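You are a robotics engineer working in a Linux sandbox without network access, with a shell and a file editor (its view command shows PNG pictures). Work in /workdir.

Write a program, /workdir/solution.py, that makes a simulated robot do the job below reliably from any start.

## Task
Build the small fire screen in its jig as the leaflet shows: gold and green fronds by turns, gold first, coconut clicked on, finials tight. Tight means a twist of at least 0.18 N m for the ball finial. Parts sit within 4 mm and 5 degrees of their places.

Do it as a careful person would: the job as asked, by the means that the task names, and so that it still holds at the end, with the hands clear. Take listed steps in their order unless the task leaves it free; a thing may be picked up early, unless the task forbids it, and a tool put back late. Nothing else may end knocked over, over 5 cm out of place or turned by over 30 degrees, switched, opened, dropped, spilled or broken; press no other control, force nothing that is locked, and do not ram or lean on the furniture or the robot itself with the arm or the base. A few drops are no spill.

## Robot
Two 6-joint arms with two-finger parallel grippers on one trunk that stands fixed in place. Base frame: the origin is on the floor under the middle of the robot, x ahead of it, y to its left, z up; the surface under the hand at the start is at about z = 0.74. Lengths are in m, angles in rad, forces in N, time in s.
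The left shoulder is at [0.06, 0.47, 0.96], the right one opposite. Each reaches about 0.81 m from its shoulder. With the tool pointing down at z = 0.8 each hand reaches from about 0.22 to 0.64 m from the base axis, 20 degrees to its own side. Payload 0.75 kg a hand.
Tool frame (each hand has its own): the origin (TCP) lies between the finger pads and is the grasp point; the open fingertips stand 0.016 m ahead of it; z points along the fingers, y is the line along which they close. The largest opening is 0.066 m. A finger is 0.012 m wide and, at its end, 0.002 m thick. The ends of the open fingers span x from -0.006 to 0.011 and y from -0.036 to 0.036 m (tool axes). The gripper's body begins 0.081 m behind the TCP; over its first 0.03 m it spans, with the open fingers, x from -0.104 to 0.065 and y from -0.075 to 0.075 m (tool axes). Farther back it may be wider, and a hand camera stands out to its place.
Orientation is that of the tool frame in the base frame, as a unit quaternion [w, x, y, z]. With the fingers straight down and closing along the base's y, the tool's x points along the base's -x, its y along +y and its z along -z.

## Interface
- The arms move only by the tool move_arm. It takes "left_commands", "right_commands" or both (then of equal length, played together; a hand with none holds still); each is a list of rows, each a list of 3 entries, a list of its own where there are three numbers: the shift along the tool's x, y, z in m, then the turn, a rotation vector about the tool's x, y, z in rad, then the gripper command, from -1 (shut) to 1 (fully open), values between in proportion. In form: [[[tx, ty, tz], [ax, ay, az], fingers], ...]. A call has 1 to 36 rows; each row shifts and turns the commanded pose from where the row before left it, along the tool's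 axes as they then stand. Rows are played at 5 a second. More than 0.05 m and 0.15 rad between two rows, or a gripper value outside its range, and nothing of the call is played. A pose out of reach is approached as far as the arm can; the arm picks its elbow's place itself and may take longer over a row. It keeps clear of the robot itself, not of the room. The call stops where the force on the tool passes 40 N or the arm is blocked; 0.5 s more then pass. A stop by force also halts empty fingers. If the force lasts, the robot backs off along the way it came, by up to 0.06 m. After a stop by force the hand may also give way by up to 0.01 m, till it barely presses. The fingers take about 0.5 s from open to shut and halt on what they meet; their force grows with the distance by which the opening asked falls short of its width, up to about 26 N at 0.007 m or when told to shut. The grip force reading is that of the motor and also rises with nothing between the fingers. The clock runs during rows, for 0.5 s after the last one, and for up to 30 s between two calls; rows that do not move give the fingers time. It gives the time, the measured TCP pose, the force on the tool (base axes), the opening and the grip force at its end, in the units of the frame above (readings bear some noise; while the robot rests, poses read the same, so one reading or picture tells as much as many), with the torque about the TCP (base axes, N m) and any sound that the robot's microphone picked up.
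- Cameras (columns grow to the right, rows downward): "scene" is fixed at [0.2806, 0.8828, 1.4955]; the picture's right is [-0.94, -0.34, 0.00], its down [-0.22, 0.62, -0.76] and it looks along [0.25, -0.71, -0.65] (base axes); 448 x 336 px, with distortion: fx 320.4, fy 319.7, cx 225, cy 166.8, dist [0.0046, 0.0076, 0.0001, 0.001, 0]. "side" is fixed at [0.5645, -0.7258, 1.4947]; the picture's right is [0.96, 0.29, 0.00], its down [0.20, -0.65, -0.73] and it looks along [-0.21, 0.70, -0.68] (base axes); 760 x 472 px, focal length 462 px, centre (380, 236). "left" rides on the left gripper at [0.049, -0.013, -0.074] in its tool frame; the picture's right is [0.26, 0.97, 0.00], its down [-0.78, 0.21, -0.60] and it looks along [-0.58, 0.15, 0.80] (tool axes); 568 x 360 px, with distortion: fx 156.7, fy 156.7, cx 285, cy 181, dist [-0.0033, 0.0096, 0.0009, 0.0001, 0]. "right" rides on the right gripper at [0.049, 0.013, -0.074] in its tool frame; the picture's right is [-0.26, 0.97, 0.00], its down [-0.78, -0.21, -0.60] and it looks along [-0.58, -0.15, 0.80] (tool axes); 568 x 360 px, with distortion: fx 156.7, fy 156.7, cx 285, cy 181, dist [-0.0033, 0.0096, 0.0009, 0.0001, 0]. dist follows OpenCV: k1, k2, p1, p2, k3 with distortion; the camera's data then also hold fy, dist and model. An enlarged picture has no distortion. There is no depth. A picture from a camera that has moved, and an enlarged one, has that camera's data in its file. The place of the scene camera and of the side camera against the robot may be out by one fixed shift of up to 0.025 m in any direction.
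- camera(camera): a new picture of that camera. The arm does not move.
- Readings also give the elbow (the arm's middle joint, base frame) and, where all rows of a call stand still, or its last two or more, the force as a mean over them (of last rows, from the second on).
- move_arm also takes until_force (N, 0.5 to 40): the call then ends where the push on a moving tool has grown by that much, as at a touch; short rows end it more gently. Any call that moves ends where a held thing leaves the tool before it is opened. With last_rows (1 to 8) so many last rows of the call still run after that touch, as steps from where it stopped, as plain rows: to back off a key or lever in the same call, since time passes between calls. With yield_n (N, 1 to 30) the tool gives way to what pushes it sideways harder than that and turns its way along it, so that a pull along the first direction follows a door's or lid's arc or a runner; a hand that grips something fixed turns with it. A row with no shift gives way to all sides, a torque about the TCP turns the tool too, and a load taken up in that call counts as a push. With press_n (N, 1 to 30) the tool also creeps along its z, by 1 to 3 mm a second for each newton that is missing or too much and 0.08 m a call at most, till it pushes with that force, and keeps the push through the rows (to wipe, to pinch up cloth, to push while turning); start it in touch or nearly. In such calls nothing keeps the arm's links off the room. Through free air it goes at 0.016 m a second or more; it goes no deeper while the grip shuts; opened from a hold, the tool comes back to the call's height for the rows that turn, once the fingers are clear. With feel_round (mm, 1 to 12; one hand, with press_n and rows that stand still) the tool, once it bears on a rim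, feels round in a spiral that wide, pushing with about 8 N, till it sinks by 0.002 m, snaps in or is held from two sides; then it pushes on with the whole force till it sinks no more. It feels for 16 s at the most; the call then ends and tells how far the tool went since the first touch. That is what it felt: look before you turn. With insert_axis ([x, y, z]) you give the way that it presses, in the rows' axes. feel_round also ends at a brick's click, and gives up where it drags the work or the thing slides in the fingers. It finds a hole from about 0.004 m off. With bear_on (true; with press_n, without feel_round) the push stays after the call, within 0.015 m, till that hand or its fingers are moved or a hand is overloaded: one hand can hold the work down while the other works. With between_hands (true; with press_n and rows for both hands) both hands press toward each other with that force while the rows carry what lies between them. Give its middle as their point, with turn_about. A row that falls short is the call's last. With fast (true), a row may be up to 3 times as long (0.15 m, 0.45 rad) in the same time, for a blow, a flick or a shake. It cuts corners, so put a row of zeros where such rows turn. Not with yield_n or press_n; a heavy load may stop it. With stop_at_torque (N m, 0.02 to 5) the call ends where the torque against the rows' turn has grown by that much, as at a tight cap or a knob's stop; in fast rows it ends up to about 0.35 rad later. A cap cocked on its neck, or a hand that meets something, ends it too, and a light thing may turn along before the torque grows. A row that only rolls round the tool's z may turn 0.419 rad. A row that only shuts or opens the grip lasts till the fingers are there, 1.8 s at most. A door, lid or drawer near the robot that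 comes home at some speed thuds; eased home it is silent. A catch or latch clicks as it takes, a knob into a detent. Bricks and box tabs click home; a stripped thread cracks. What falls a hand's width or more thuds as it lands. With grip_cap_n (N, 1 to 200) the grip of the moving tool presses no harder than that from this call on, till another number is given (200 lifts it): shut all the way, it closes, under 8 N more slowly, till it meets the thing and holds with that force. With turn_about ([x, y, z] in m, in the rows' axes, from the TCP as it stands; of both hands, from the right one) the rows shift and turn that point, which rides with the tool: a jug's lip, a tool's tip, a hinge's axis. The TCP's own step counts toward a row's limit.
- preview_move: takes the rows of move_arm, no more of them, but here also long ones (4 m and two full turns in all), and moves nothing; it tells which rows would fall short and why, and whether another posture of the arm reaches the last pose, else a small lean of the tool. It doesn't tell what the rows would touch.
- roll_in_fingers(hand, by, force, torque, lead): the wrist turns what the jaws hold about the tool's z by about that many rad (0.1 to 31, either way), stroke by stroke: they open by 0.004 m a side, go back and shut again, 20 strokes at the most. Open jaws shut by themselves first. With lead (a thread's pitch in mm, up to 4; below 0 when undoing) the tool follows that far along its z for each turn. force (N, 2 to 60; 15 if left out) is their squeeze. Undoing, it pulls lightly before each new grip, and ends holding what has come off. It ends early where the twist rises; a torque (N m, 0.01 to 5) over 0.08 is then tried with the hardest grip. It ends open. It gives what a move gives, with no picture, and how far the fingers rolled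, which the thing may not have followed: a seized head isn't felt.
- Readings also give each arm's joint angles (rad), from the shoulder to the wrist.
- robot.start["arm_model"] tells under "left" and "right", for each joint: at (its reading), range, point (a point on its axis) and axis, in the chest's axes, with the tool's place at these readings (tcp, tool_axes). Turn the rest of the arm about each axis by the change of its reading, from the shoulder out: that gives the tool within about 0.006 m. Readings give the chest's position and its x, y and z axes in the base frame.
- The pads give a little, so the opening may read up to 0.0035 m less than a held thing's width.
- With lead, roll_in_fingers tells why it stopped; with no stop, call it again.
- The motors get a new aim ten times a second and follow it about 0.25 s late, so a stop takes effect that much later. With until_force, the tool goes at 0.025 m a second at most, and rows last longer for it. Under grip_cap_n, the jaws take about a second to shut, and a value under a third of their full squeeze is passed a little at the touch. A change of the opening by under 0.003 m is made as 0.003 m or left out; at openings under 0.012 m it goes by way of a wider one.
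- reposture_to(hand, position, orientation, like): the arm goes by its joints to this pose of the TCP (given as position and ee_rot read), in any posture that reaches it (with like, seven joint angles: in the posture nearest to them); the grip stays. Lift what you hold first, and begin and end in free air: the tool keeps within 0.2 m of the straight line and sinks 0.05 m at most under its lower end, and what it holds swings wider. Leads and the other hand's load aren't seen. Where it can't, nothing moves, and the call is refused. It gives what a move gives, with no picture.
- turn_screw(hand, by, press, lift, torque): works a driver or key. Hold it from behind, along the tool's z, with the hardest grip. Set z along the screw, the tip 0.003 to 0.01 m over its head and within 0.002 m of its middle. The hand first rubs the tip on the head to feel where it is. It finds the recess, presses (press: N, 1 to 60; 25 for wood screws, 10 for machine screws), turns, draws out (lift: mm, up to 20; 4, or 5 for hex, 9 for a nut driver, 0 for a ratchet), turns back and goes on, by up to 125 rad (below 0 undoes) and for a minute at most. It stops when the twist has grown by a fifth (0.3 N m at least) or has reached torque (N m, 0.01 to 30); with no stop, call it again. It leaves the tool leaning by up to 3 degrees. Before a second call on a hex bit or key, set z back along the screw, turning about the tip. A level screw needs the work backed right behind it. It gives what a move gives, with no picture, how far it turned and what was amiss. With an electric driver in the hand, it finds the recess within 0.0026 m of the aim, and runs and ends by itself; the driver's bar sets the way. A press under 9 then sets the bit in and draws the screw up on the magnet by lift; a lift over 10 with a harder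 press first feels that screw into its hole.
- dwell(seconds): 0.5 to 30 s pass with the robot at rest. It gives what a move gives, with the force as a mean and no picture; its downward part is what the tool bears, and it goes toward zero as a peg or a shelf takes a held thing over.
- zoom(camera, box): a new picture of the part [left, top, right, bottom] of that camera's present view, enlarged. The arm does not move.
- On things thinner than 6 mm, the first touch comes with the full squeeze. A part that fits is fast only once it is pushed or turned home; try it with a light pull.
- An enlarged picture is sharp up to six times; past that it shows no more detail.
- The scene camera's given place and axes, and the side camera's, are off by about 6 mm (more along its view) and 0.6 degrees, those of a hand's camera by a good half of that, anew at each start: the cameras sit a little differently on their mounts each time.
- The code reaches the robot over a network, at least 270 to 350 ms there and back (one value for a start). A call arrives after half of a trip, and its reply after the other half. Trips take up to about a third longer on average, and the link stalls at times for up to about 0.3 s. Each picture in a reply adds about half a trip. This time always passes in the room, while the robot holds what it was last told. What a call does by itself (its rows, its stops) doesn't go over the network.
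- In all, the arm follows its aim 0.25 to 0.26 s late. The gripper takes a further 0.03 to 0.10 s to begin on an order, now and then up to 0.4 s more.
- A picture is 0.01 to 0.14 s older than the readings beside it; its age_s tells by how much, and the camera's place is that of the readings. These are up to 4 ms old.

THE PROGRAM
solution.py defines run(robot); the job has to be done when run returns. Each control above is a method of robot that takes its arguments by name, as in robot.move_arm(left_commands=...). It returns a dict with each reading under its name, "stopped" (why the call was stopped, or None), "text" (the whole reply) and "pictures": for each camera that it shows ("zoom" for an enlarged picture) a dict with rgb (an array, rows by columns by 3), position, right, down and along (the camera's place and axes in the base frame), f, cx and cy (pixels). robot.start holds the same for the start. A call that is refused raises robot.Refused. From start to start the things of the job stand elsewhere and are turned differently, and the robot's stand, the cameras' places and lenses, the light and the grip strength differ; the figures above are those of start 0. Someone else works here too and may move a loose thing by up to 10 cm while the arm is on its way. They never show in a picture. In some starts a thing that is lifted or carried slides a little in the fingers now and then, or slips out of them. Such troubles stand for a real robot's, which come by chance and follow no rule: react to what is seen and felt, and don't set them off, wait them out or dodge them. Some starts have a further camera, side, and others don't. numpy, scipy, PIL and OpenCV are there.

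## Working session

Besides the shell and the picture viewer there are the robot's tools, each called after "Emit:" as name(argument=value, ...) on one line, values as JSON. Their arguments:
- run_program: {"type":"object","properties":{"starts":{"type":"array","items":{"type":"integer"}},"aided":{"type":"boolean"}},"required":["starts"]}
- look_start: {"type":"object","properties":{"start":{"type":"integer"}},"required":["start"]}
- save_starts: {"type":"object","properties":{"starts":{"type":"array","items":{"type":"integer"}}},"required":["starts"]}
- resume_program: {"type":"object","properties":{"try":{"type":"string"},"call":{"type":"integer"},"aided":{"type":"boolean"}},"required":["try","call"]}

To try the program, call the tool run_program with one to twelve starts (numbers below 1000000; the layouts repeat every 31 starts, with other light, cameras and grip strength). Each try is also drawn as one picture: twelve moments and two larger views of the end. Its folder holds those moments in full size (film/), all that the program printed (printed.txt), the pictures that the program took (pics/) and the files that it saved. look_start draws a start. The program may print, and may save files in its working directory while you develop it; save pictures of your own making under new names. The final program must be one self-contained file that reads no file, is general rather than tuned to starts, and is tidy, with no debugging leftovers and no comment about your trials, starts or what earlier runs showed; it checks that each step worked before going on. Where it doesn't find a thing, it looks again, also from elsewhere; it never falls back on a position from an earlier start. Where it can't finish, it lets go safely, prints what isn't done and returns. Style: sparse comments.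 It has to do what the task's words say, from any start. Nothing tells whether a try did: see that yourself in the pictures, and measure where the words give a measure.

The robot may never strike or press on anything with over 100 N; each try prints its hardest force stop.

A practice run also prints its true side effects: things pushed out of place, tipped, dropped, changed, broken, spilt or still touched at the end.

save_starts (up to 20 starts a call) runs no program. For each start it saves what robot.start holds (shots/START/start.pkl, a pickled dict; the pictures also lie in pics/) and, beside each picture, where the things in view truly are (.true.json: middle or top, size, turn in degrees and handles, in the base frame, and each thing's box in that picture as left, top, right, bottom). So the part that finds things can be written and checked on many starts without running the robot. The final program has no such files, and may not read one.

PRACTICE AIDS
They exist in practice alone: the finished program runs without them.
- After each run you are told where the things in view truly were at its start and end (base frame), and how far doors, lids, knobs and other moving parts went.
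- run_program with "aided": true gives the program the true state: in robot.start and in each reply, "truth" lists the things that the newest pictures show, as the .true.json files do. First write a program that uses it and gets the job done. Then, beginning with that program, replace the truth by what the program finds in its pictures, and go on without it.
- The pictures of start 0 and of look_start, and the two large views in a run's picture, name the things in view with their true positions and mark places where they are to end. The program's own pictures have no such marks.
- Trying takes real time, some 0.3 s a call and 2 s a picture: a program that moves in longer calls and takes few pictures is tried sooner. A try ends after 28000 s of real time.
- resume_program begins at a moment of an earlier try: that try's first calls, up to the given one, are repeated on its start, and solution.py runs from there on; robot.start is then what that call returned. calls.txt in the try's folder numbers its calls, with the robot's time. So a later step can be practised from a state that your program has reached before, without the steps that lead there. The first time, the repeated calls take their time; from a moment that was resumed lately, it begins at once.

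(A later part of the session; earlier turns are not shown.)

```bash
cd /workdir && awk '/===== plain rail/{f=1} f' runs/019_start176/log.txt | grep -av "glide" | cut -c1-190 | head -190
```

```text
[849 1617s c175] ===== plain rail call 849 MB 370 436
[851 1627s c175] travel left 2 38 [-1.2  0.3 -1.5]mm [ 0.  -0.1 -0.2]deg [-0.16 -0.98  2.34 -0.48  1.13  0.65]
[851 1627s c175] review upright
[854 1627s c175] look upright ['right', 'side', 'left'] [0.  0.3 0.4]mm [-0.3  0.2  1.7]deg upright:0.88/1298 foot:0.60/40 jig:0.74/277
[855 1631s c175] --  call 855 MB 370 436
[855 1631s c175] plan finial [3.27] ['fit left at [0, 0, 28] tilt 24>25 lee 0.13 0.32 q4 0.9 1.3']
[855 1631s c176] plan finial [ inf 4.62] ['lay down right at [0, 0, 28] tilt 11>10 lee 0.56 0.35 q4 1.1 1.0', 'fit left at [0, 0, 28] tilt 36>37 lee 0.30 0.52 q4 0.5 1.0']
[856 1638s c176] travel left 2 23 [-0.6 -2.4  1. ]mm [-0.3  0.4 -0.1]deg [-0.98  0.95  0.93 -0.21  0.88  0.45]
[858 1638s c176] look finial ['left', 'right'] [-0.1  0.1 -0.7]mm [ 0.   0.1 -0.7]deg finial:0.95/1065 green rac:0.97/1177 rail rack:0.96/1070 f:0.94/272 f:0.96/512
[860 1644s c176] grip finial 25.2 26.6
[863 1646s c176] look finial ['left', 'right'] [ 0.4 -0.3  0.5]mm [-0.  -0.3 -2.3]deg finial:0.91/949 green rac:0.93/1494 rail rack:0.95/789 f:0.90/556 f:0.87/653
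[864 1655s c177] travel left 3 32 [-1.5  0.6 -0.8]mm [ 0.1  0.2 -0.1]deg [-0.34  0.47  0.84 -0.08  1.41  0.16]
[867 1655s c177] look finial ['left', 'scene', 'right'] [-0.3  0.8 -0.3]mm [ 0.6  0.2 -1.8]deg finial:0.92/937 upright:0.84/255 f:0.93/492 f:0.98/516
[871 1663s c177] look finial ['left', 'side'] [ 1.2  1.1 -0.1]mm [-0.5 -0.1 -0.6]deg finial:0.92/1073 upright:0.98/196 f:0.96/742 f:0.88/764
[875 1670s c177] look finial ['left', 'side'] [0.5 0.1 0.3]mm [-0.7  0.1 -0.1]deg finial:0.93/1153 upright:1.00/155 f:0.93/746 f:0.86/779
[875 1670s c177]   misfit [7.35 0.04 0.65] [0.  0.  7.3]mm [-0.6  0.3 -0.2]deg
[876 1677s c177] stroke 90 {'stop_at_torque': 0.2} 25.0 32.9 0.09 False 4
[880 1683s c177] look finial ['left', 'side'] [ 1.5 -0.8  0.6]mm [-1.1  0.9 -0.3]deg finial:0.99/1262 upright:1.00/155 f:0.96/734 f:0.93/847
[880 1683s c177]   misfit [7.62 0.12 1.08] [0.1 0.1 7.6]mm [ -0.7  -0.7 -90.8]deg
[883 1695s c177] stroke 90 {'stop_at_torque': 0.15} 25.0 32.1 0.08 False 4
[887 1709s c177] stroke 90 {'stop_at_torque': 0.15} 25.1 33.0 0.06 False 4
[891 1722s c177] stroke 90 {'stop_at_torque': 0.15} 25.0 32.9 0.06 False 4
[895 1736s c177] stroke 90 {'stop_at_torque': 0.15} 25.0 33.0 0.04 False 4
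[899 1750s c178] stroke 90 {'stop_at_torque': 0.15} 25.1 32.5 0.06 False 4
[903 1765s c178] stroke 90 {'stop_at_torque': 0.15} 24.9 33.2 0.03 False 4
[907 1772s c178] look finial ['left', 'side'] [ 1.3  0.4 -1.6]mm [-0.1  0.2 -0.3]deg finial:0.99/1256 upright:1.00/155 f:0.97/739 f:0.95/859
[907 1772s c178]   misfit [6.3  1.02 1.39] [1.1 1.3 6.3]mm [ -1.1  -0.5 -91.2]deg
[911 1785s c178] stroke 90 {'stop_at_torque': 0.15} 24.9 32.5 0.09 False 4
[915 1799s c178] STOP move_arm stopped in row 15 (left hand): the torque grew by the amount asked; the commanded pose is now the measured one
[915 1799s c178] stroke 90 {'stop_at_torque': 0.15} 24.9 32.7 -0.01 True 4
[922 1814s c178] stroke 36 {} 24.5 32.8 0.04 False 4
[927 1824s c178] stroke 36 {} 25.2 33.2 0.03 False 4
[931 1836s c178] stroke 90 {'stop_at_torque': 0.15} 24.9 32.7 0.06 False 4
[935 1850s c178] stroke 90 {'stop_at_torque': 0.15} 25.0 32.9 0.12 False 4
[939 1856s c178] look finial ['left', 'side'] [-0.3  0.3 -1.3]mm [ 0.2 -0.   0.1]deg finial:0.99/1258 upright:0.97/168 f:0.98/738 f:0.94/871
[939 1856s c178]   misfit [5.14 1.02 1.2 ] [1.1 1.3 5.1]mm [ -0.9  -0.3 -91.2]deg
[942 1866s c178] stroke 90 {'stop_at_torque': 0.15} 25.0 32.6 0.05 False 4
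[946 1882s c178] stroke 90 {'stop_at_torque': 0.15} 25.0 32.8 0.06 False 4
[950 1896s c178] stroke 90 {'stop_at_torque': 0.15} 24.9 33.3 0.08 False 4
[954 1911s c179] stroke 90 {'stop_at_torque': 0.15} 24.9 32.4 0.05 False 4
[958 1925s c179] stroke 90 {'stop_at_torque': 0.15} 25.0 33.4 0.07 False 4
[962 1940s c179] stroke 90 {'stop_at_torque': 0.15} 25.0 32.9 0.07 False 4
[966 1946s c179] look finial ['left', 'side'] [ 0.3  0.1 -1.7]mm [0.3 0.1 0.6]deg finial:0.98/1267 upright:0.97/182 f:0.96/730 f:0.94/862
[966 1946s c179]   misfit [3.55 0.54 0.82] [0.5 0.7 3.6]mm [ -0.7  -0.3 -90.7]deg
[969 1957s c179] stroke 90 {'stop_at_torque': 0.15} 24.9 32.7 0.06 False 4
[973 1970s c179] stroke 90 {'stop_at_torque': 0.15} 24.9 32.6 0.1 False 4
[977 1985s c179] STOP move_arm stopped in row 17 (left hand): the torque grew by the amount asked; the commanded pose is now the measured one
[977 1985s c179] stroke 90 {'stop_at_torque': 0.15} 25.0 33.0 0.03 True 4
[983 1999s c179] stroke 36 {} 25.0 32.9 0.09 False 4
[987 2008s c179] stroke 36 {} 25.3 32.8 0.04 False 4
[991 2019s c179] stroke 90 {'stop_at_torque': 0.15} 25.6 33.4 0.03 False 4
[995 2026s c179] look finial ['left', 'side'] [-0.5 -0.3 -1.8]mm [-0.2 -0.3  0.6]deg finial:0.99/1257 upright:1.00/181 f:0.97/746 f:0.94/851
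[995 2026s c179]   misfit [1.89 0.79 0.55] [-0.5 -1.2  1.9]mm [ -0.5  -1.  -90.1]deg
[998 2035s c179] stroke 78 {'stop_at_torque': 0.15} 24.7 30.7 0.06 False 4
[1002 2047s c179] stroke 78 {'stop_at_torque': 0.15} 24.8 33.4 0.07 False 4
[1006 2060s c179] stroke 78 {'stop_at_torque': 0.15} 22.0 29.8 0.39 False 4
[1010 2071s c179] stroke 36 {} 22.1 29.9 0.21 False 4
[1014 2080s c179] stroke 36 {} 22.6 33.1 0.54 False 4
[1018 2091s c179] stroke 36 {} 22.3 31.3 0.19 False 4
[1022 2095s c180] look finial ['left', 'side'] [ 0.5 -0.1 -0.8]mm [0.2 0.3 0.4]deg finial:0.97/1256 upright:1.00/163 f:0.96/729 f:0.95/828
[1022 2095s c180]   misfit [1.16 1.84 0.12] [-1.6 -2.6  1.2]mm [ -0.6  -1.  -89.8]deg
[1024 2102s c180] stroke 36 {} 22.5 28.6 0.51 False 11
[1028 2109s c180] TROUBLE the left arm cannot follow a straight line
[1028 2109s c180] --  call 1028 MB 370 436
[1028 2109s c180] plan finial [1.61] ['fit left at [0, 0, 28] tilt 37>37 lee 0.51 0.52 q4 1.0 1.0']
[1029 2115s c180] travel left 3 18 [ 0.  -0.2  0.6]mm [-0.1 -0.5  0. ]deg [-0.31  0.2   1.26 -0.13  1.05  0.17]
[1031 2115s c180] look finial ['left', 'side'] [-1.2 -0.2 -0.6]mm [ 0.8 -0.3 -0.1]deg finial:0.96/1239 upright:1.00/163 f:0.97/513 f:0.99/448
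[1033 2121s c180] grip finial 24.9 26.6
[1033 2121s c180]   misfit [0.61 3.07 1.08] [-2.9 -4.2  0.7]mm [ 1.1 -0.2 -0.1]deg
[1034 2124s c180] stroke 54 {'stop_at_torque': 0.2} 22.1 33.4 0.25 False 4
[1038 2132s c181] look finial ['left', 'side'] [1.8 7.  1. ]mm [ 1.  -1.6  2. ]deg finial:0.99/1155 upright:0.94/160 f:0.96/736 f:0.93/837
[1038 2132s c181]   misfit [0.73 4.91 1.21] [-4.3 -6.9  0.9]mm [  1.   -1.7 -51.6]deg
[1042 2138s c181] look finial ['left', 'side'] [-0.1  0.1  0.1]mm [-0.1  0.2  1.1]deg finial:0.99/1250 upright:0.97/161 f:0.95/440 f:0.90/504
[1042 2138s c181] TROUBLE the finial is not screwed down tight
[1043 2141s c181] --  call 1043 MB 370 436
[1043 2141s c181] plan finial [1.23] ['fit left at [0, 0, 28] tilt 38>37 lee 0.52 0.53 q4 1.0 1.0']
[1043 2141s c182] plan finial [  inf   inf 18.44] ['lay down right at [0, 0, 28] tilt 12>13 lee 0.56 0.64 q4 1.1 1.1', 'keep right at [0, 0, 28] tilt 13>12 lee 0.64 0.56 q4 1.1 1.1']
[1044 2148s c182] travel left 3 19 [-0.5  0.2 -0.1]mm [-0.2 -0.6  0. ]deg [-0.25  0.2   1.27 -0.29  1.07  0.45]
[1046 2148s c182] look finial ['left', 'side'] [-0.1  0.4  0.3]mm [0.5 0.3 2.2]deg finial:1.00/1236 upright:0.98/198 f:0.99/482 f:0.96/408
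[1048 2153s c182] grip finial 25.0 26.6
[1051 2155s c182] look finial ['left', 'right'] [ 0.7 -0.4 -0.7]mm [-0.2 -0.3  0.1]deg finial:0.93/765 upright:0.17/120 f:0.96/422 f:0.97/460
[1055 2162s c182] look finial ['left', 'side'] [-0.3  0.2 -1.2]mm [-1.4  0.8  1.1]deg finial:0.16/835 upright:0.79/206 f:0.88/741 f:0.89/697
[1057 2162s c183] look finial ['left', 'side', 'right', 'scene'] [-0.5 -0.1 -1.4]mm [-1.4  0.9  2. ]deg finial:0.17/1111 upright:0.51/347 f:0.82/969 f:0.89/950
[1057 2162s c183] look finial ['left', 'side', 'right', 'scene'] [-1.3 -1.  -1.7]mm [-5.6  2.4 -1.6]deg finial:0.27/1192 upright:0.50/335 f:0.84/911 f:0.90/969
[1061 2162s c183] look finial ['scene', 'right', 'left', 'side'] [-13.2 -10.8  12.4]mm [-31.2  32.6  -1. ]deg finial:0.17/794 upright:0.34/416 f:0.85/817 f:0.88/849
[1061 2162s c184] look finial ['scene', 'right', 'left', 'side'] [-15.9 -15.1  26.3]mm [-43.6  58.2   3.1]deg finial:0.27/958 upright:0.35/424 f:0.86/896 f:0.92/770
[1061 2162s c184] look finial ['scene', 'right', 'left', 'side'] [-16.2 -12.9  18.3]mm [-38.2  44.3  -0.7]deg finial:0.24/857 upright:0.35/416 f:0.85/830 f:0.89/839
[1061 2162s c184]   misfit [11.07  0.66  0.71] [-0.9  1.  11. ]mm [ 0.5  0.5 -0.3]deg
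[1061 2162s c184] TROUBLE the finial is not where it was expected
[1062 2171s c184] --  call 1062 MB 370 436
[1063 2174s c184] STOP move_arm stopped in row 4 (left hand): the held thing left the tool; the commanded pose is now the measured one
[1066 2174s c184] look finial ['left', 'side', 'scene'] [-4.9  0.4 -0.9]mm [-1.4 -1.6  3.8]deg finial:0.06/1048 f:0.75/601 f:0.86/569
[1066 2174s c184] look finial ['left', 'side', 'scene'] [-3.5  1.2 -1.1]mm [-1.5 -4.3  1.4]deg finial:0.07/1074 f:0.74/579 f:0.85/565
[1066 2174s c184] look finial ['left', 'side', 'scene'] [-12.7  -8.5  15. ]mm [-14.    9.  -21.1]deg finial:0.07/650 f:0.81/806 f:0.88/554
[1067 2181s c184] travel left 2 14 [ 1.8 -3.  -2.6]mm [0.6 0.4 0.4]deg [-0.24 -0.96  2.34 -0.41  1.1   0.57]
[1074 2181s c185] find finial [array([ 0.25, 80.  ]), array([ 0.22, 92.  ]), array([ 0.16, 76.  ]), array([ 0.19, 84.  ]), array([ 0.23, 88.  ]), array([  0.18, 132.  ]), array([  0., 116.])
[1077 2181s c186] find finial [array([  0.08, 192.  ]), array([  0.08, 256.  ]), array([  0.06, 280.  ]), array([  0.06, 280.  ]), array([  0.03, 288.  ]), array([  0.12, 268.  ]), array([  
[1080 2181s c186] find finial [array([  0., 140.]), array([  0., 176.]), array([  0.05, 224.  ]), array([  0., 212.]), array([  0.02, 220.  ]), array([  0., 236.]), array([  0.04, 276.  ]), 
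[1118 2181s c191] find finial [array([  0.59, 218.51]), array([  0.52, 319.87]), array([  0.51, 245.06]), array([  0.62, 212.92]), array([  0.57, 252.  ]), array([  0.65, 288.  ]), array([  
[1118 2181s c192] plan finial [inf inf inf] []
[1118 2181s c192] TROUBLE no grip brings the finial to its place
[1119 2232s c192] --  call 1119 MB 393 436
[1119 2232s c193] plan finial [inf inf inf] []
[1119 2232s c194] plan finial [ inf 4.36] ['lay down right at [0, 0, 28] tilt 13>11 lee 0.40 0.41 q4 0.6 0.9', 'fit left at [0, 0, 28] tilt 36>37 lee 0.44 0.53 q4 0.8 1.0']
[1120 2238s c194] travel right 2 15 [-1.6  1.5  1. ]mm [0.  0.4 0.1]deg [ 0.78  0.39  1.93 -0.28  0.71  0.91]
[1122 2238s c194] look finial ['right', 'side'] [-0.2 -0.1 -0.1]mm [-0.2  0.1  0.6]deg finial:0.99/990 green rac:0.81/738 foot rack:0.94/1107 f:0.85/456 f:0.74/336
[1124 2244s c194] grip finial 25.3 26.6
[1127 2246s c194] look finial ['right', 'side'] [0.7 0.5 0.1]mm [ 0.1 -0.6  3. ]deg finial:0.88/888 green rac:0.76/473 foot rack:0.94/882 f:0.91/592 f:0.86/479
[1128 2252s c194] travel right 3 17 [-1.5  1.6  0.7]mm [ 0.1 -0.  -0.3]deg [ 1.02  0.77  1.23 -0.03  0.95 -0.17]
[1130 2252s c194] look finial ['right', 'side'] [-0.5  0.3 -0.3]mm [-0.5  0.2  0.5]deg finial:0.93/1048 rail rack:0.90/1387 jig:1.00/28 f:0.90/588 f:0.95/545
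[1135 2260s c195] look finial ['right', 'side'] [-0.2 -0.1  0.1]mm [-0.8  0.6  1.7]deg finial:1.00/1088 rail rack:0.93/1852 f:0.97/484 f:0.97/372
[1136 2264s c195] --  call 1136 MB 393 436
[1136 2264s c196] plan finial [inf inf inf] []
[1136 2264s c196] plan finial [1.23] ['fit left at [0, 0, 28] tilt 36>37 lee 0.45 0.52 q4 0.8 1.0']
[1137 2271s c196] travel right 2 21 [1.  0.2 1.5]mm [ 0.  -0.3  0.4]deg [ 0.12 -0.98  2.33  0.45  1.18 -0.76]
[1138 2275s c196] travel left 2 18 [-1.4 -0.  -5. ]mm [0.3 0.1 0.2]deg [-0.75  0.67  1.51 -0.8   0.85  1.64]
[1140 2275s c196] look finial ['left', 'right'] [-0.2  0.1 -0.5]mm [ 1.6 -0.5 -0.5]deg finial:0.97/1029 rail rack:0.96/2705 jig:0.82/449 f:0.98/420 f:0.99/540
[1144 2284s c196] grip finial 24.2 26.6
[1147 2286s c196] look finial ['left', 'right'] [-0.1 -0.7 -0.2]mm [-0.9 -0.2 -0.8]deg finial:0.90/1005 rail rack:0.99/2460 jig:0.92/611 f:0.89/620 f:0.90/663
[1148 2295s c196] travel left 3 29 [ -5.4 -11.8  20.3]mm [-1.5 -2.5 -1.3]deg [-0.3   0.27  1.18 -0.22  1.04  0.27]
[1151 2295s c197] look finial ['left', 'right', 'side'] [3.2 3.1 4.2]mm [ 1.9 -4.7 -0.4]deg finial:0.85/912 upright:0.26/246 f:0.98/659 f:0.95/537
[1155 2304s c197] look finial ['left', 'side'] [ 1.8  0.3 -0. ]mm [-0.1  0.2  1.4]deg finial:0.27/839 upright:0.03/198 f:0.92/653 f:0.89/665
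[1157 2304s c197] look finial ['left', 'side', 'right', 'scene'] [ 1.1 -0.8 -1.1]mm [-0.1  0.2  1.2]deg finial:0.23/1182 upright:0.00/438 f:0.92/912 f:0.87/926
[1157 2304s c197] look finial ['left', 'side', 'right', 'scene'] [-2.3  0.2  2.6]mm [-0.2  5.9  1.5]deg finial:0.59/1241 upright:0.00/451 f:0.96/872 f:0.90/921
[1161 2304s c198] look finial ['scene', 'right', 'left', 'side'] [-11.8  -5.1   6.2]mm [-14.7  27.5  -2.7]deg finial:0.72/1011 upright:0.12/368 f:0.97/894 f:0.94/932
[1163 2315s c198]   misfit [7.62 4.78 0.76] [1.2 8.1 7.4]mm [0.5 0.7 1. ]deg
[1163 2315s c198]   misfit [7.62 4.78 0.76] [1.2 8.1 7.4]mm [0.5 0.7 1. ]deg
[1168 2322s c198] look finial ['left', 'side'] [-0.4  1.4  1.1]mm [ 0.9  0.5 -0.1]deg finial:0.59/801 upright:0.06/285 jig:0.22/131 f:0.77/577 f:0.95/728
[1169 2322s c198] look finial ['left', 'side', 'scene'] [-0.4  1.1  1.2]mm [0.6 0.8 0.7]deg finial:0.59/1028 upright:0.04/454 jig:0.22/131 f:0.76/840 f:0.92/932
[1169 2322s c198] look finial ['left', 'side', 'scene'] [-0.6  0.8  1.3]mm [0.2 1.2 0.8]deg finial:0.60/1025 upright:0.03/442 jig:0.22/131 f:0.76/844 f:0.92/932
[1173 2322s c199] look finial ['scene', 'right', 'left', 'side'] [ -9.3 -13.6  14.2]mm [-48.   25.2  -4.2]deg finial:0.45/1083 upright:0.05/413 jig:0.22/129 f:0.81/910 f:0.91/1042
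[1173 2322s c199] look finial ['scene', 'right', 'left', 'side'] [ -7.  -12.8  12.3]mm [-44.2  20.5  -2.6]deg finial:0.44/1063 upright:0.05/412 jig:0.22/129 f:0.80/929 f:0.91/1033
[1173 2322s c199] look finial ['scene', 'right', 'left', 'side'] [ -7.4 -12.7  11.5]mm [-42.5  20.9  -1.3]deg finial:0.47/998 upright:0.05/413 jig:0.22/129 f:0.80/929 f:0.91/1040
[1179 2339s c199] look finial ['left', 'side'] [ 0.2  0.5 -0.2]mm [-0.5  0.3  0.3]deg finial:0.58/978 upright:0.13/184 jig:0.31/192 f:0.69/702 f:0.93/861
[1180 2339s c199] look finial ['left', 'side', 'scene'] [0.3 0.7 0.1]mm [0.  0.3 0.2]deg finial:0.58/1214 upright:0.11/379 jig:0.31/192 f:0.75/973 f:0.91/1077
[1180 2339s c200] look finial ['left', 'side', 'scene'] [0.4 0.7 0. ]mm [-0.2  0.3  1.5]deg finial:0.57/1203 upright:0.11/379 jig:0.31/192 f:0.74/973 f:0.91/1077
[1184 2339s c200] look finial ['scene', 'right', 'left', 'side'] [ -8.7 -17.3   9.8]mm [-44.9  18.3  -9.8]deg finial:0.59/1056 upright:0.06/418 jig:0.29/205 f:0.78/950 f:0.91/1045
[1184 2339s c200] look finial ['scene', 'right', 'left', 'side'] [ -8.3 -13.9  13.4]mm [-48.7  26.2  -3.2]deg finial:0.44/1088 upright:0.06/413 jig:0.29/205 f:0.76/941 f:0.92/1024
[1184 2339s c201] look finial ['scene', 'right', 'left', 'side'] [ -6.6 -15.   14.2]mm [-52.9  22.1  -2.9]deg finial:0.46/1092 upright:0.05/409 jig:0.29/205 f:0.77/925 f:0.91/1051
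[1185 2351s c201] STOP move_arm stopped in row 18 (left hand): the force on the tool passed its limit at 40 N (the readings are from after the stop); the commanded pose is now the measured o
[1185 2351s c201]   misfit [48.48 12.57  4.89] [-14.3 -10.5  49.7]mm [-2.4 -4.3  0.2]deg
[1185 2351s c201] TROUBLE a move was stopped: stopped in row 18 (left hand): the force on the tool passed its limit at 40 N (the readings are from after the stop); the commanded pose is now 
[1185 2351s c201] --  call 1185 MB 393 436
[1186 2358s c201] travel left 2 31 [ 2.2  6.7 -3.9]mm [-1.  -0.7 -1.4]deg [-0.03 -0.97  2.36 -0.59  1.17  0.81]
[1186 2358s c201] review upright
[1189 2358s c201] look upright ['side', 'left', 'scene'] [-2.8 -2.4  0.5]mm [ 0.4 -4.1 -2.2]deg upright:0.97/1529 foot:0.98/275 jig:0.92/1480
[1190 2362s c201] --  call 1190 MB 393 436
[1190 2362s c201] plan finial [1.46] ['fit left at [-9, -1, 27] tilt 47>110 lee 0.74 0.65 q4 1.2 1.4']
[1191 2367s c201] travel left 2 19 [-4.7 -3.  12.5]mm [-1.2 -1.8 -1.4]deg [-0.07  0.53  1.61 -2.14  1.43  2.12]
[1194 2367s c201] look finial ['left', 'scene', 'right'] [-0.3 -1.3  1.5]mm [1.6 1.2 0.2]deg finial:0.60/664 upright:0.27/179 f:0.71/332 f:0.90/496
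[1195 2367s c201] look finial ['left', 'scene', 'right', 'side'] [-0.4 -1.7  1.3]mm [ 1.3  1.1 -1.2]deg finial:0.69/963 upright:0.17/280 f:0.79/780 f:0.89/859
[1195 2367s c201] look finial ['left', 'scene', 'right', 'side'] [-0.5 -1.7  1.3]mm [ 1.4  1.4 -3.5]deg finial:0.67/956 upright:0.20/259 f:0.77/780 f:0.88/859
[1199 2376s c202] look finial ['left', 'scene'] [-0.6 -0.   1.2]mm [ 0.3  0.4 -0.1]deg finial:0.60/624 upright:0.32/138 f:0.76/412 f:0.92/404
[1201 2376s c202] look finial ['left', 'scene', 'right', 'side'] [-0.2 -0.4  1.1]mm [-0.2 -0.3 -0. ]deg finial:0.65/975 upright:0.28/348 f:0.81/873 f:0.88/822
[1201 2376s c202] look finial ['left', 'scene', 'right', 'side'] [ 0.7 -0.9  1.2]mm [-1.  -2.4 -2.8]deg finial:0.67/999 upright:0.30/352 f:0.81/873 f:0.90/818
[1207 2390s c202] look finial ['left', 'scene'] [ 0.4 -0.   0.2]mm [-0.4 -0.4 -1.5]deg finial:0.63/875 upright:0.00/116 f:0.72/524 f:0.94/575
[1209 2390s c202] look finial ['left', 'scene', 'right', 'side'] [ 0.6 -0.3  0.1]mm [-0.4 -0.7 -0.7]deg finial:0.61/1256 upright:0.10/320 f:0.81/980 f:0.91/1051
[1209 2390s c203] look finial ['left', 'scene', 'right', 'side'] [-1.6  0.6  0.1]mm [1.6 3.7 3.3]deg finial:0.60/1253 upright:0.08/308 f:0.81/977 f:0.91/1043
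[1213 2390s c203] look finial ['scene', 'right', 'left', 'side'] [16.9 -5.2  5.7]mm [-13.  -36.1   5.3]deg finial:0.89/1065 upright:0.10/244 f:0.84/946 f:0.90/962
[1217 2406s c203] look finial ['left', 'right'] [ 1.  -0.8  0.8]mm [-2.1 -1.8  0.1]deg finial:0.78/765 upright:0.10/124 f:0.70/355 f:0.96/493
[1217 2406s c203]   misfit [27.25  9.31  1.99] [  3.1 -15.2  27.2]mm [-1.7 -1.1 -1.6]deg
[1217 2406s c203]   misfit [27.25  9.31  1.99] [  3.1 -15.2  27.2]mm [-1.7 -1.1 -1.6]deg
[1221 2412s c204] look finial ['left', 'right'] [ 0.1 -0.2 -0.1]mm [0.1 0.1 0.3]deg finial:0.79/504 upright:0.28/156 f:0.63/252 f:0.95/396
[1227 2424s c204] look finial ['left', 'right'] [ 0.2 -0.3  0.1]mm [-0.6 -0.9  0.9]deg finial:0.77/678 upright:0.25/160 f:0.68/338 f:0.98/490
[1231 2432s c204] look finial ['left', 'right'] [ 0.5 -0.5 -0. ]mm [-0.3 -0.8  0.9]deg finial:0.75/685 upright:0.29/164 f:0.67/351 f:0.97/495
[1231 2432s c204]   misfit [25.02  8.17  1.29] [ -5.4 -11.8  25.3]mm [-0.2 -1.3 -0.3]deg
[1231 2432s c204]   misfit [25.02  8.17  1.29] [ -5.4 -11.8  25.3]mm [-0.2 -1.3 -0.3]deg
[1235 2437s c204] look finial ['left', 'right'] [-0.1 -0.2 -0. ]mm [-0.1 -0.   0.5]deg finial:0.76/521 upright:0.34/176 f:0.67/264 f:0.94/408
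[1237 2442s c204] STOP move_arm stopped in row 3 (left hand): the force on the tool passed its limit at 43 N (the readings are from after the stop); the commanded pose is now the measured on
[1237 2442s c204]   misfit [24.56 14.06  1.86] [ -7.9 -21.3  25.3]mm [-0.6 -1.8 -2.5]deg
[1237 2442s c204] TROUBLE a move was stopped: stopped in row 3 (left hand): the force on the tool passed its limit at 43 N (the readings are from after the stop); the commanded pose is now t
[1237 2442s c204] --  call 1237 MB 393 436
[1238 2447s c204] travel left 2 16 [2.5 4.1 0.1]mm [-0.5 -0.8  1.3]deg [-0.14 -0.98  2.35 -0.49  1.11  0.66]
[1238 2447s c204] review upright
[1241 2447s c204] look upright ['side', 'left', 'scene'] [-1.4 -0.6 -0.4]mm [ 1.3 -1.5  9.2]deg upright:0.94/1608 foot:0.98/228 jig:0.92/1482
[1242 2451s c204] --  call 1242 MB 393 436
[1242 2451s c205] plan finial [ inf 7.11] ['lay down left at [-5, 0, 23] tilt 47>65 lee 0.75 0.32 q4 1.1 1.5', 'fit left at [0, 0, 28] tilt 36>37 lee 0.58 0.52 q4 1.2 1.0']
[1243 2456s c205] travel left 2 19 [2.  4.1 3.6]mm [-0.1 -0.3  0.5]deg [ 0.24  0.83  1.57 -0.92  1.55  2.24]
[1245 2456s c205] look finial ['left', 'right'] [-0.3 -0.2  0. ]mm [-0.4 -0.1 -0.1]deg finial:0.90/721 gold rack:0.94/1938 panel rac:0.87/866 f:0.54/387 f:0.96/324
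[1250 2465s c205] look finial ['left', 'side'] [-0.3 -0.5 -0.9]mm [0.  0.3 2. ]deg finial:0.99/1038 gold rack:0.99/2709 f:0.71/380 f:0.62/292
[1251 2468s c205] --  call 1251 MB 393 436
[1251 2468s c206] plan finial [inf inf inf] []
[1251 2468s c207] plan finial [1.27] ['fit left at [0, 0, 28] tilt 35>37 lee 0.58 0.50 q4 1.1 1.0']
[1252 2471s c207] travel left 2 7 [3.2 3.2 2.5]mm [ 0.  -0.7  0.6]deg [ 0.17  0.59  1.64 -0.59  1.25  2.28]
[1254 2471s c207] look finial ['left', 'right'] [-0.1 -0.1 -0.3]mm [-0.4 -0.   1.8]deg finial:1.00/885 gold rack:0.93/1992 panel rac:0.88/948 f:0.64/200 f:0.86/404
[1258 2480s c207] grip finial 25.4 26.6
[1261 2482s c207] look finial ['left', 'right'] [-1.2  1.1  1.1]mm [-0.1  2.5 -7.7]deg finial:0.87/853 gold rack:0.95/2060 panel rac:0.87/949 f:0.84/471 f:0.85/543
[1262 2491s c207] travel left 3 30 [ 2.6 18.4  5.2]mm [ 1.1 -0.3  1.1]deg [-0.46  0.35  1.08  0.38  1.19 -0.59]
[1265 2491s c207] look finial ['left', 'side', 'right'] [0.7 0.2 1.2]mm [-1.6  1.1  0.8]deg finial:0.62/900 upright:0.13/373 f:0.94/722 f:0.95/786
[1266 2491s c207] look finial ['left', 'side', 'right', 'scene'] [ 0.5 -0.1  0.8]mm [-1.6  1.2  0.9]deg finial:0.54/1032 upright:0.16/458 f:0.97/910 f:0.97/779
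```

```bash
cd /workdir && rm -f v/*; grep -an "^\[10[0-4][0-9] " runs/019_start176/log.txt | cut -c1-170 | head -60; cat lv; ./lv 19 176 995 1046 2; ls v
```

```text
841:[1000 2041s c179]   glide 0.0 [ 0.1 -0.9  0. ]mm [ 0.1 -0.1 -0.3]deg [-3.   1.4 -0.9] [-0.04  0.05 -0.05] 
842:[1002 2047s c179]   glide -4 [-0.8 -2.5 -0.5]mm [ 0.2 -0.1 -0.5]deg [-4.9  0.1  0.8] [ 0.11 -0.27  0.07] 
843:[1002 2047s c179] stroke 78 {'stop_at_torque': 0.15} 24.8 33.4 0.07 False 4
844:[1004 2052s c179]   glide 0.0 [ 0.  -0.3 -0.7]mm [ 0.  -0.3  0.2]deg [-5.9  3.1 -3.5] [-0.05 -0.03 -0.05] 
845:[1006 2060s c179]   glide -4 [-1.8 -7.5 -2.9]mm [-0.8  1.1  1.3]deg [-3.9 -1.4 -0.1] [-0.11 -0.06  0.39] 
846:[1006 2060s c179] stroke 78 {'stop_at_torque': 0.15} 22.0 29.8 0.39 False 4
847:[1008 2066s c179]   glide 0.0 [0.1 0.8 0.3]mm [-0.  -0.1 -0.1]deg [-5.8  3.1 -3.4] [-0.07 -0.05 -0.05] 
848:[1010 2071s c179]   glide -4 [ 1.2 -3.6 -1.6]mm [-0.5  0.1  0.3]deg [ 7.5 -4.2  3.7] [0.13 0.   0.21] 
849:[1010 2071s c179] stroke 36 {} 22.1 29.9 0.21 False 4
850:[1012 2076s c179]   glide 0.0 [ 0.1  1.  -0.9]mm [-0.   0.1 -0.2]deg [-5.1  3.5 -3.2] [-0.07 -0.09 -0.06] 
851:[1014 2080s c179]   glide -4 [ 1.2 -2.9 -1.8]mm [-1.2  0.   2.8]deg [ 7.9 -3.5  3.7] [-0.03  0.06  0.54] 
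852:[1014 2080s c179] stroke 36 {} 22.6 33.1 0.54 False 4
853:[1016 2085s c179]   glide 0.0 [-0.1  0.3  0.1]mm [-0.1  0.3  0.1]deg [-5.8  2.6 -2.5] [-0.08 -0.02 -0.09] 
854:[1018 2091s c179]   glide -4 [ 0.6 -3.6 -1.4]mm [-0.6 -0.1  0.9]deg [ 6.8 -4.3  2.4] [ 0.13 -0.04  0.19] 
855:[1018 2091s c179] stroke 36 {} 22.3 31.3 0.19 False 4
856:[1020 2095s c179]   glide 0.0 [-0.3 -0.6  0. ]mm [ 0.  -0.1  0.1]deg [-5.9  2.5 -3.9] [-0.06 -0.04 -0.03] 
857:[1022 2095s c180] look finial ['left', 'side'] [ 0.5 -0.1 -0.8]mm [0.2 0.3 0.4]deg finial:0.97/1256 upright:1.00/163 f:0.96/729 f:0.95/828
858:[1022 2095s c180]   misfit [1.16 1.84 0.12] [-1.6 -2.6  1.2]mm [ -0.6  -1.  -89.8]deg
859:[1024 2102s c180]   glide -11 [-0.6 -4.  -3. ]mm [-1.3 -0.2  2.4]deg [ 6.4 -3.5  8. ] [0.01 0.06 0.51] 
860:[1024 2102s c180] stroke 36 {} 22.5 28.6 0.51 False 11
861:[1025 2103s c180]   glide 0.0 [-1.1  0.   0.2]mm [-0.1  0.1 -0.1]deg [ 2.2 -2.4 -3.9] [0.17 0.03 0.11] 
862:[1027 2108s c180]   glide 0.0 [-0.6 -0.5 -0.9]mm [ 0.  -0.2 -0. ]deg [-5.6  2.7 -2.2] [-0.05 -0.07 -0.03] 
863:[1028 2109s c180] TROUBLE the left arm cannot follow a straight line
864:[1028 2109s c180] --  call 1028 MB 370 436
865:[1028 2109s c180] plan finial [1.61] ['fit left at [0, 0, 28] tilt 37>37 lee 0.51 0.52 q4 1.0 1.0']
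866:[1029 2115s c180] travel left 3 18 [ 0.  -0.2  0.6]mm [-0.1 -0.5  0. ]deg [-0.31  0.2   1.26 -0.13  1.05  0.17]
867:[1031 2115s c180] look finial ['left', 'side'] [-1.2 -0.2 -0.6]mm [ 0.8 -0.3 -0.1]deg finial:0.96/1239 upright:1.00/163 f:0.97/513 f:0.99/448
868:[1032 2119s c180]   glide 0.0 [ 0.5  0.1 -0.2]mm [-0.  -0.1  0.2]deg [-3.9  1.8 -1.4] [ 0.01  0.08 -0.03] 
869:[1033 2121s c180] grip finial 24.9 26.6
870:[1033 2121s c180]   misfit [0.61 3.07 1.08] [-2.9 -4.2  0.7]mm [ 1.1 -0.2 -0.1]deg
871:[1034 2124s c180]   glide -4 [ -5.7 -11.1  -0.7]mm [-0.6  0.9  0.3]deg [-6.1 -2.4 -0.4] [-0.07  0.05  0.25] 
872:[1034 2124s c180] stroke 54 {'stop_at_torque': 0.2} 22.1 33.4 0.25 False 4
873:[1036 2132s c180]   glide 0.0 [-0.2 -0.3 -0.3]mm [ 0.2  0.2 -0.2]deg [-4.6  3.5 -2.6] [-0.08 -0.03 -0.07] 
874:[1038 2132s c181] look finial ['left', 'side'] [1.8 7.  1. ]mm [ 1.  -1.6  2. ]deg finial:0.99/1155 upright:0.94/160 f:0.96/736 f:0.93/837
875:[1038 2132s c181]   misfit [0.73 4.91 1.21] [-4.3 -6.9  0.9]mm [  1.   -1.7 -51.6]deg
876:[1040 2138s c181]   glide 0.0 [-0.4 -0.3 -0.8]mm [-0.2 -0.1  0.3]deg [-6.2  4.2 -3.5] [-0.08 -0.03 -0.03] 
877:[1042 2138s c181] look finial ['left', 'side'] [-0.1  0.1  0.1]mm [-0.1  0.2  1.1]deg finial:0.99/1250 upright:0.97/161 f:0.95/440 f:0.90/504
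878:[1042 2138s c181] TROUBLE the finial is not screwed down tight
879:[1043 2141s c181] --  call 1043 MB 370 436
880:[1043 2141s c181] plan finial [1.23] ['fit left at [0, 0, 28] tilt 38>37 lee 0.52 0.53 q4 1.0 1.0']
881:[1043 2141s c182] plan finial [  inf   inf 18.44] ['lay down right at [0, 0, 28] tilt 12>13 lee 0.56 0.64 q4 1.1 1.1', 'keep right at [0, 0, 28] tilt 13>12 lee 0.64 0
882:[1044 2148s c182] travel left 3 19 [-0.5  0.2 -0.1]mm [-0.2 -0.6  0. ]deg [-0.25  0.2   1.27 -0.29  1.07  0.45]
883:[1046 2148s c182] look finial ['left', 'side'] [-0.1  0.4  0.3]mm [0.5 0.3 2.2]deg finial:1.00/1236 upright:0.98/198 f:0.99/482 f:0.96/408
884:[1047 2152s c182]   glide 0.0 [0.4 0.7 0.6]mm [ 0.  -0.1  0.3]deg [-3.4  0.2 -1.4] [ 0.09  0.1  -0.06] 
885:[1048 2153s c182] grip finial 25.0 26.6
886:[1049 2155s c182]   glide 2 [-0.7 -0.7 -7.7]mm [ 0.7  0.7 -0.4]deg [-4.9  1.1 -8. ] [ 0.13 -0.26  0.11] 
#!/bin/bash
/workdir/ls_ 0$1_start$2 $3 $4 ${5:-140} | grep -v "lean [-0-9.]* \(True\|False\)" | awk '!(/look panel/ && seen[$1]++)'
99
99
99
99
10
10
10
10
10
10
10
10
10
10
10
10
10
10
10
10
10
10
10
10
10
10
10
10
10
10
10
10
```

```bash
cd /workdir && python mont.py v/a.png 1 1 runs/019_start176/look_0995* runs/019_start176/look_1038* runs/019_start176/look_1051* runs/019_start176/look_1055*; python -c "
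import cv2;print(cv2.imread('v/a.png').shape)"; cat src/f_scene.py | sed -n 1,110p
```

```text
(1428, 1136, 3)
# ---------------------------------------------------------------- the scene

WORKSPACE = np.array([(0.15, -0.85), (0.9, 0.9)])
TAKEN = MESH + 1
AROUND = range(0, 360, 20)
Hold = namedtuple('Hold', 'frame width azimuths depths cost firm', defaults=(0, True))


def colour_votes():
    """How much a pixel's label speaks for a material; the second half is for pixels that a known thing accounts for."""
    votes = 2 * np.eye(TAKEN) - 1
    votes[:, OTHER], votes[OTHER], votes[MESH] = -0.3, 0, -0.1
    for a, b, vote in [(COPPER, BRONZE, 0.9), (BRASS, GOLD, 0.6), (BRASS, WOOD, -0.6), (DARK, ROBOT, 0.5),
                       (DARK, STEEL, 0.5), (STEEL, ROBOT, 0.5), (MESH, BRASS, 1), (WHITE, DARK, 0), (WHITE, STEEL, 0.7)]:
        votes[a, b] = votes[b, a] = vote
    return np.hstack([votes, np.minimum(votes, -0.1)]).astype(np.float32)


VOTES = colour_votes()
SHOWN_AS = (((VOTES[:, :TAKEN] > 0) | (np.arange(TAKEN) == WHITE)[:, None]) @ 2 ** np.arange(TAKEN)).astype(np.uint16)


class Body(Frame):
    """A thing in the room; fixtures stand flat on the table and face the robot."""

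    def __init__(self, belief, name, shape):
        super().__init__(belief, None, belief.add(np.eye(4), 0), shape=shape)
        self.name, self.found, self.wobble = name, False, doubt((0, 0, 0.02), (0.1, 0.1, 0))
        self.dots, self.hull = shape.surface(60)[0], shape.corners[ConvexHull(shape.corners).vertices]

    @property
    def known(self):
        return self.found and getattr(self.parent, 'known', True)

    @property
    def middle(self):
        return apply(self.pose, self.shape.middle)

    def resting_poses(self, rng, count):
        return pose(rz(rng.uniform(-0.7, 0.7, count)), TABLE_Z * EZ)

    def sinking(self, M):
        """How deep these poses would put the body into the table."""
        return np.maximum(TABLE_Z - 2 * MM - M[..., 2, 3] - (M[..., 2, :3] @ self.hull.T).min(-1), 0)

    def looseness(self):
        """Deviations of a first guess at the pose, in degrees and mm along the base axes."""
        return np.array([0, 0, 2.5]), np.array([6, 6, 0])


class Part(Body):
    """A loose thing, with the places where it may be held."""

    def __init__(self, belief, name, shape, weight=0, holds=(), stands=False):
        super().__init__(belief, name, shape)
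        self.stands, self.cocks, self.sunk, self.shunned, self.last_rest = stands, 'frond' in name, 0.0, [], None
        self.laying_cost = {'foot': 2, 'trunk': 2, 'finial': 2, 'coconut': 2, 'upright': 12, 'plain rail': 30}.get(name, np.inf)
        X = shape.middle + shape.half * np.random.default_rng(0).uniform(-1, 1, (8000, 3))
        self.weight, self.holds, self.balance = weight, holds, X[shape.distance(X, MM) < 0.3 * MM].mean(0)

    @cached_property
    def cover(self):
        return Cover(self.shape, lambda X: 9 * MM if self.shape.half[2] > 0.1 < self.shape.half[0] else 3 * MM)

    @cached_property
    def grasps(self):
        """Tool poses in the part's frame: all ways of coming at each hold."""
        tables = []
        for frame, width, azimuths, depths, cost, firm in self.holds:
            pitches = pose(ry(np.arange(0, 360, 12 if azimuths is AROUND else 6 if len(azimuths) > 2 else 3) * DEG))
            for depth in depths:
                G = (frame @ pose(rz(np.array(azimuths) * DEG)))[:, None] @ pitches @ shift(-3 * MM, 0, -depth * MM)
                G = G.reshape(-1, 4, 4)
                same = np.ones(len(G))
                tables.append(Rows(pose=G, width=same * width * MM, point=np.outer(same, frame[:3, 3]),
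                                   cost=same * (cost + 0.04 * abs(depth - depths[0])), firm=np.full(len(G), firm)))
        return Rows.join(tables)

    def lead(self, grip, angle):
        """A tilt that lets the hub of a frond held by its blade run ahead upward, so that it does not lock on its post."""
        lever = grip.point * (1, 1, 0)
        return turn_about(self.cocks * (norm(lever) > 0.015) * angle * cross(EZ, unit(lever)), 4 * MM * EZ)

    def resting_poses(self, rng, count):
        faces = ConvexHull(self.shape.corners - self.balance).equations
        down = faces[:, :3]
        down = down[(-faces[:, 3:] * down @ down.T + faces[:, 3]).max(1) < 0.1 * MM]
        down = down[rng.integers(len(down), size=count)]
        R = rz(rng.uniform(-np.pi, np.pi, count)) @ ry(np.arctan2(norm(down[:, :2]), -down[:, 2]))
        R = R @ rz(-np.arctan2(down[:, 1], down[:, 0]))
        height = TABLE_Z + rng.choice([0, 0, 9, 18], count) * MM - (R[:, 2] @ self.shape.corners.T).min(1)
        return pose(R, height[:, None] * EZ)

    def turned_over(self, M):
        """Standing and lying poses about the middle of this one; colours alone hardly tell them apart in a small part."""
        middle, turns = apply(M, self.shape.middle), [np.eye(3), *rz(np.arange(12) * np.pi / 6) @ ry(85 * DEG)]
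        return [shift(*middle[:2], TABLE_Z)] + [pose(R, middle) @ pose(p=-self.shape.middle) for R in turns]

    def rests_well(self, M):
        return M[:, 2, 2] > 0.99 if self.stands else np.abs(M[:, 2, 2]) < 0.7

    def looseness(self):
        return np.array([4, 4, 5]), np.array([3, 3, 3])


class Clues:
    """The colour labels of a view, marked where known things hide or account for them."""

    def __init__(self, view, solids):
        self.view, self.C = view, view.frame.pose
```

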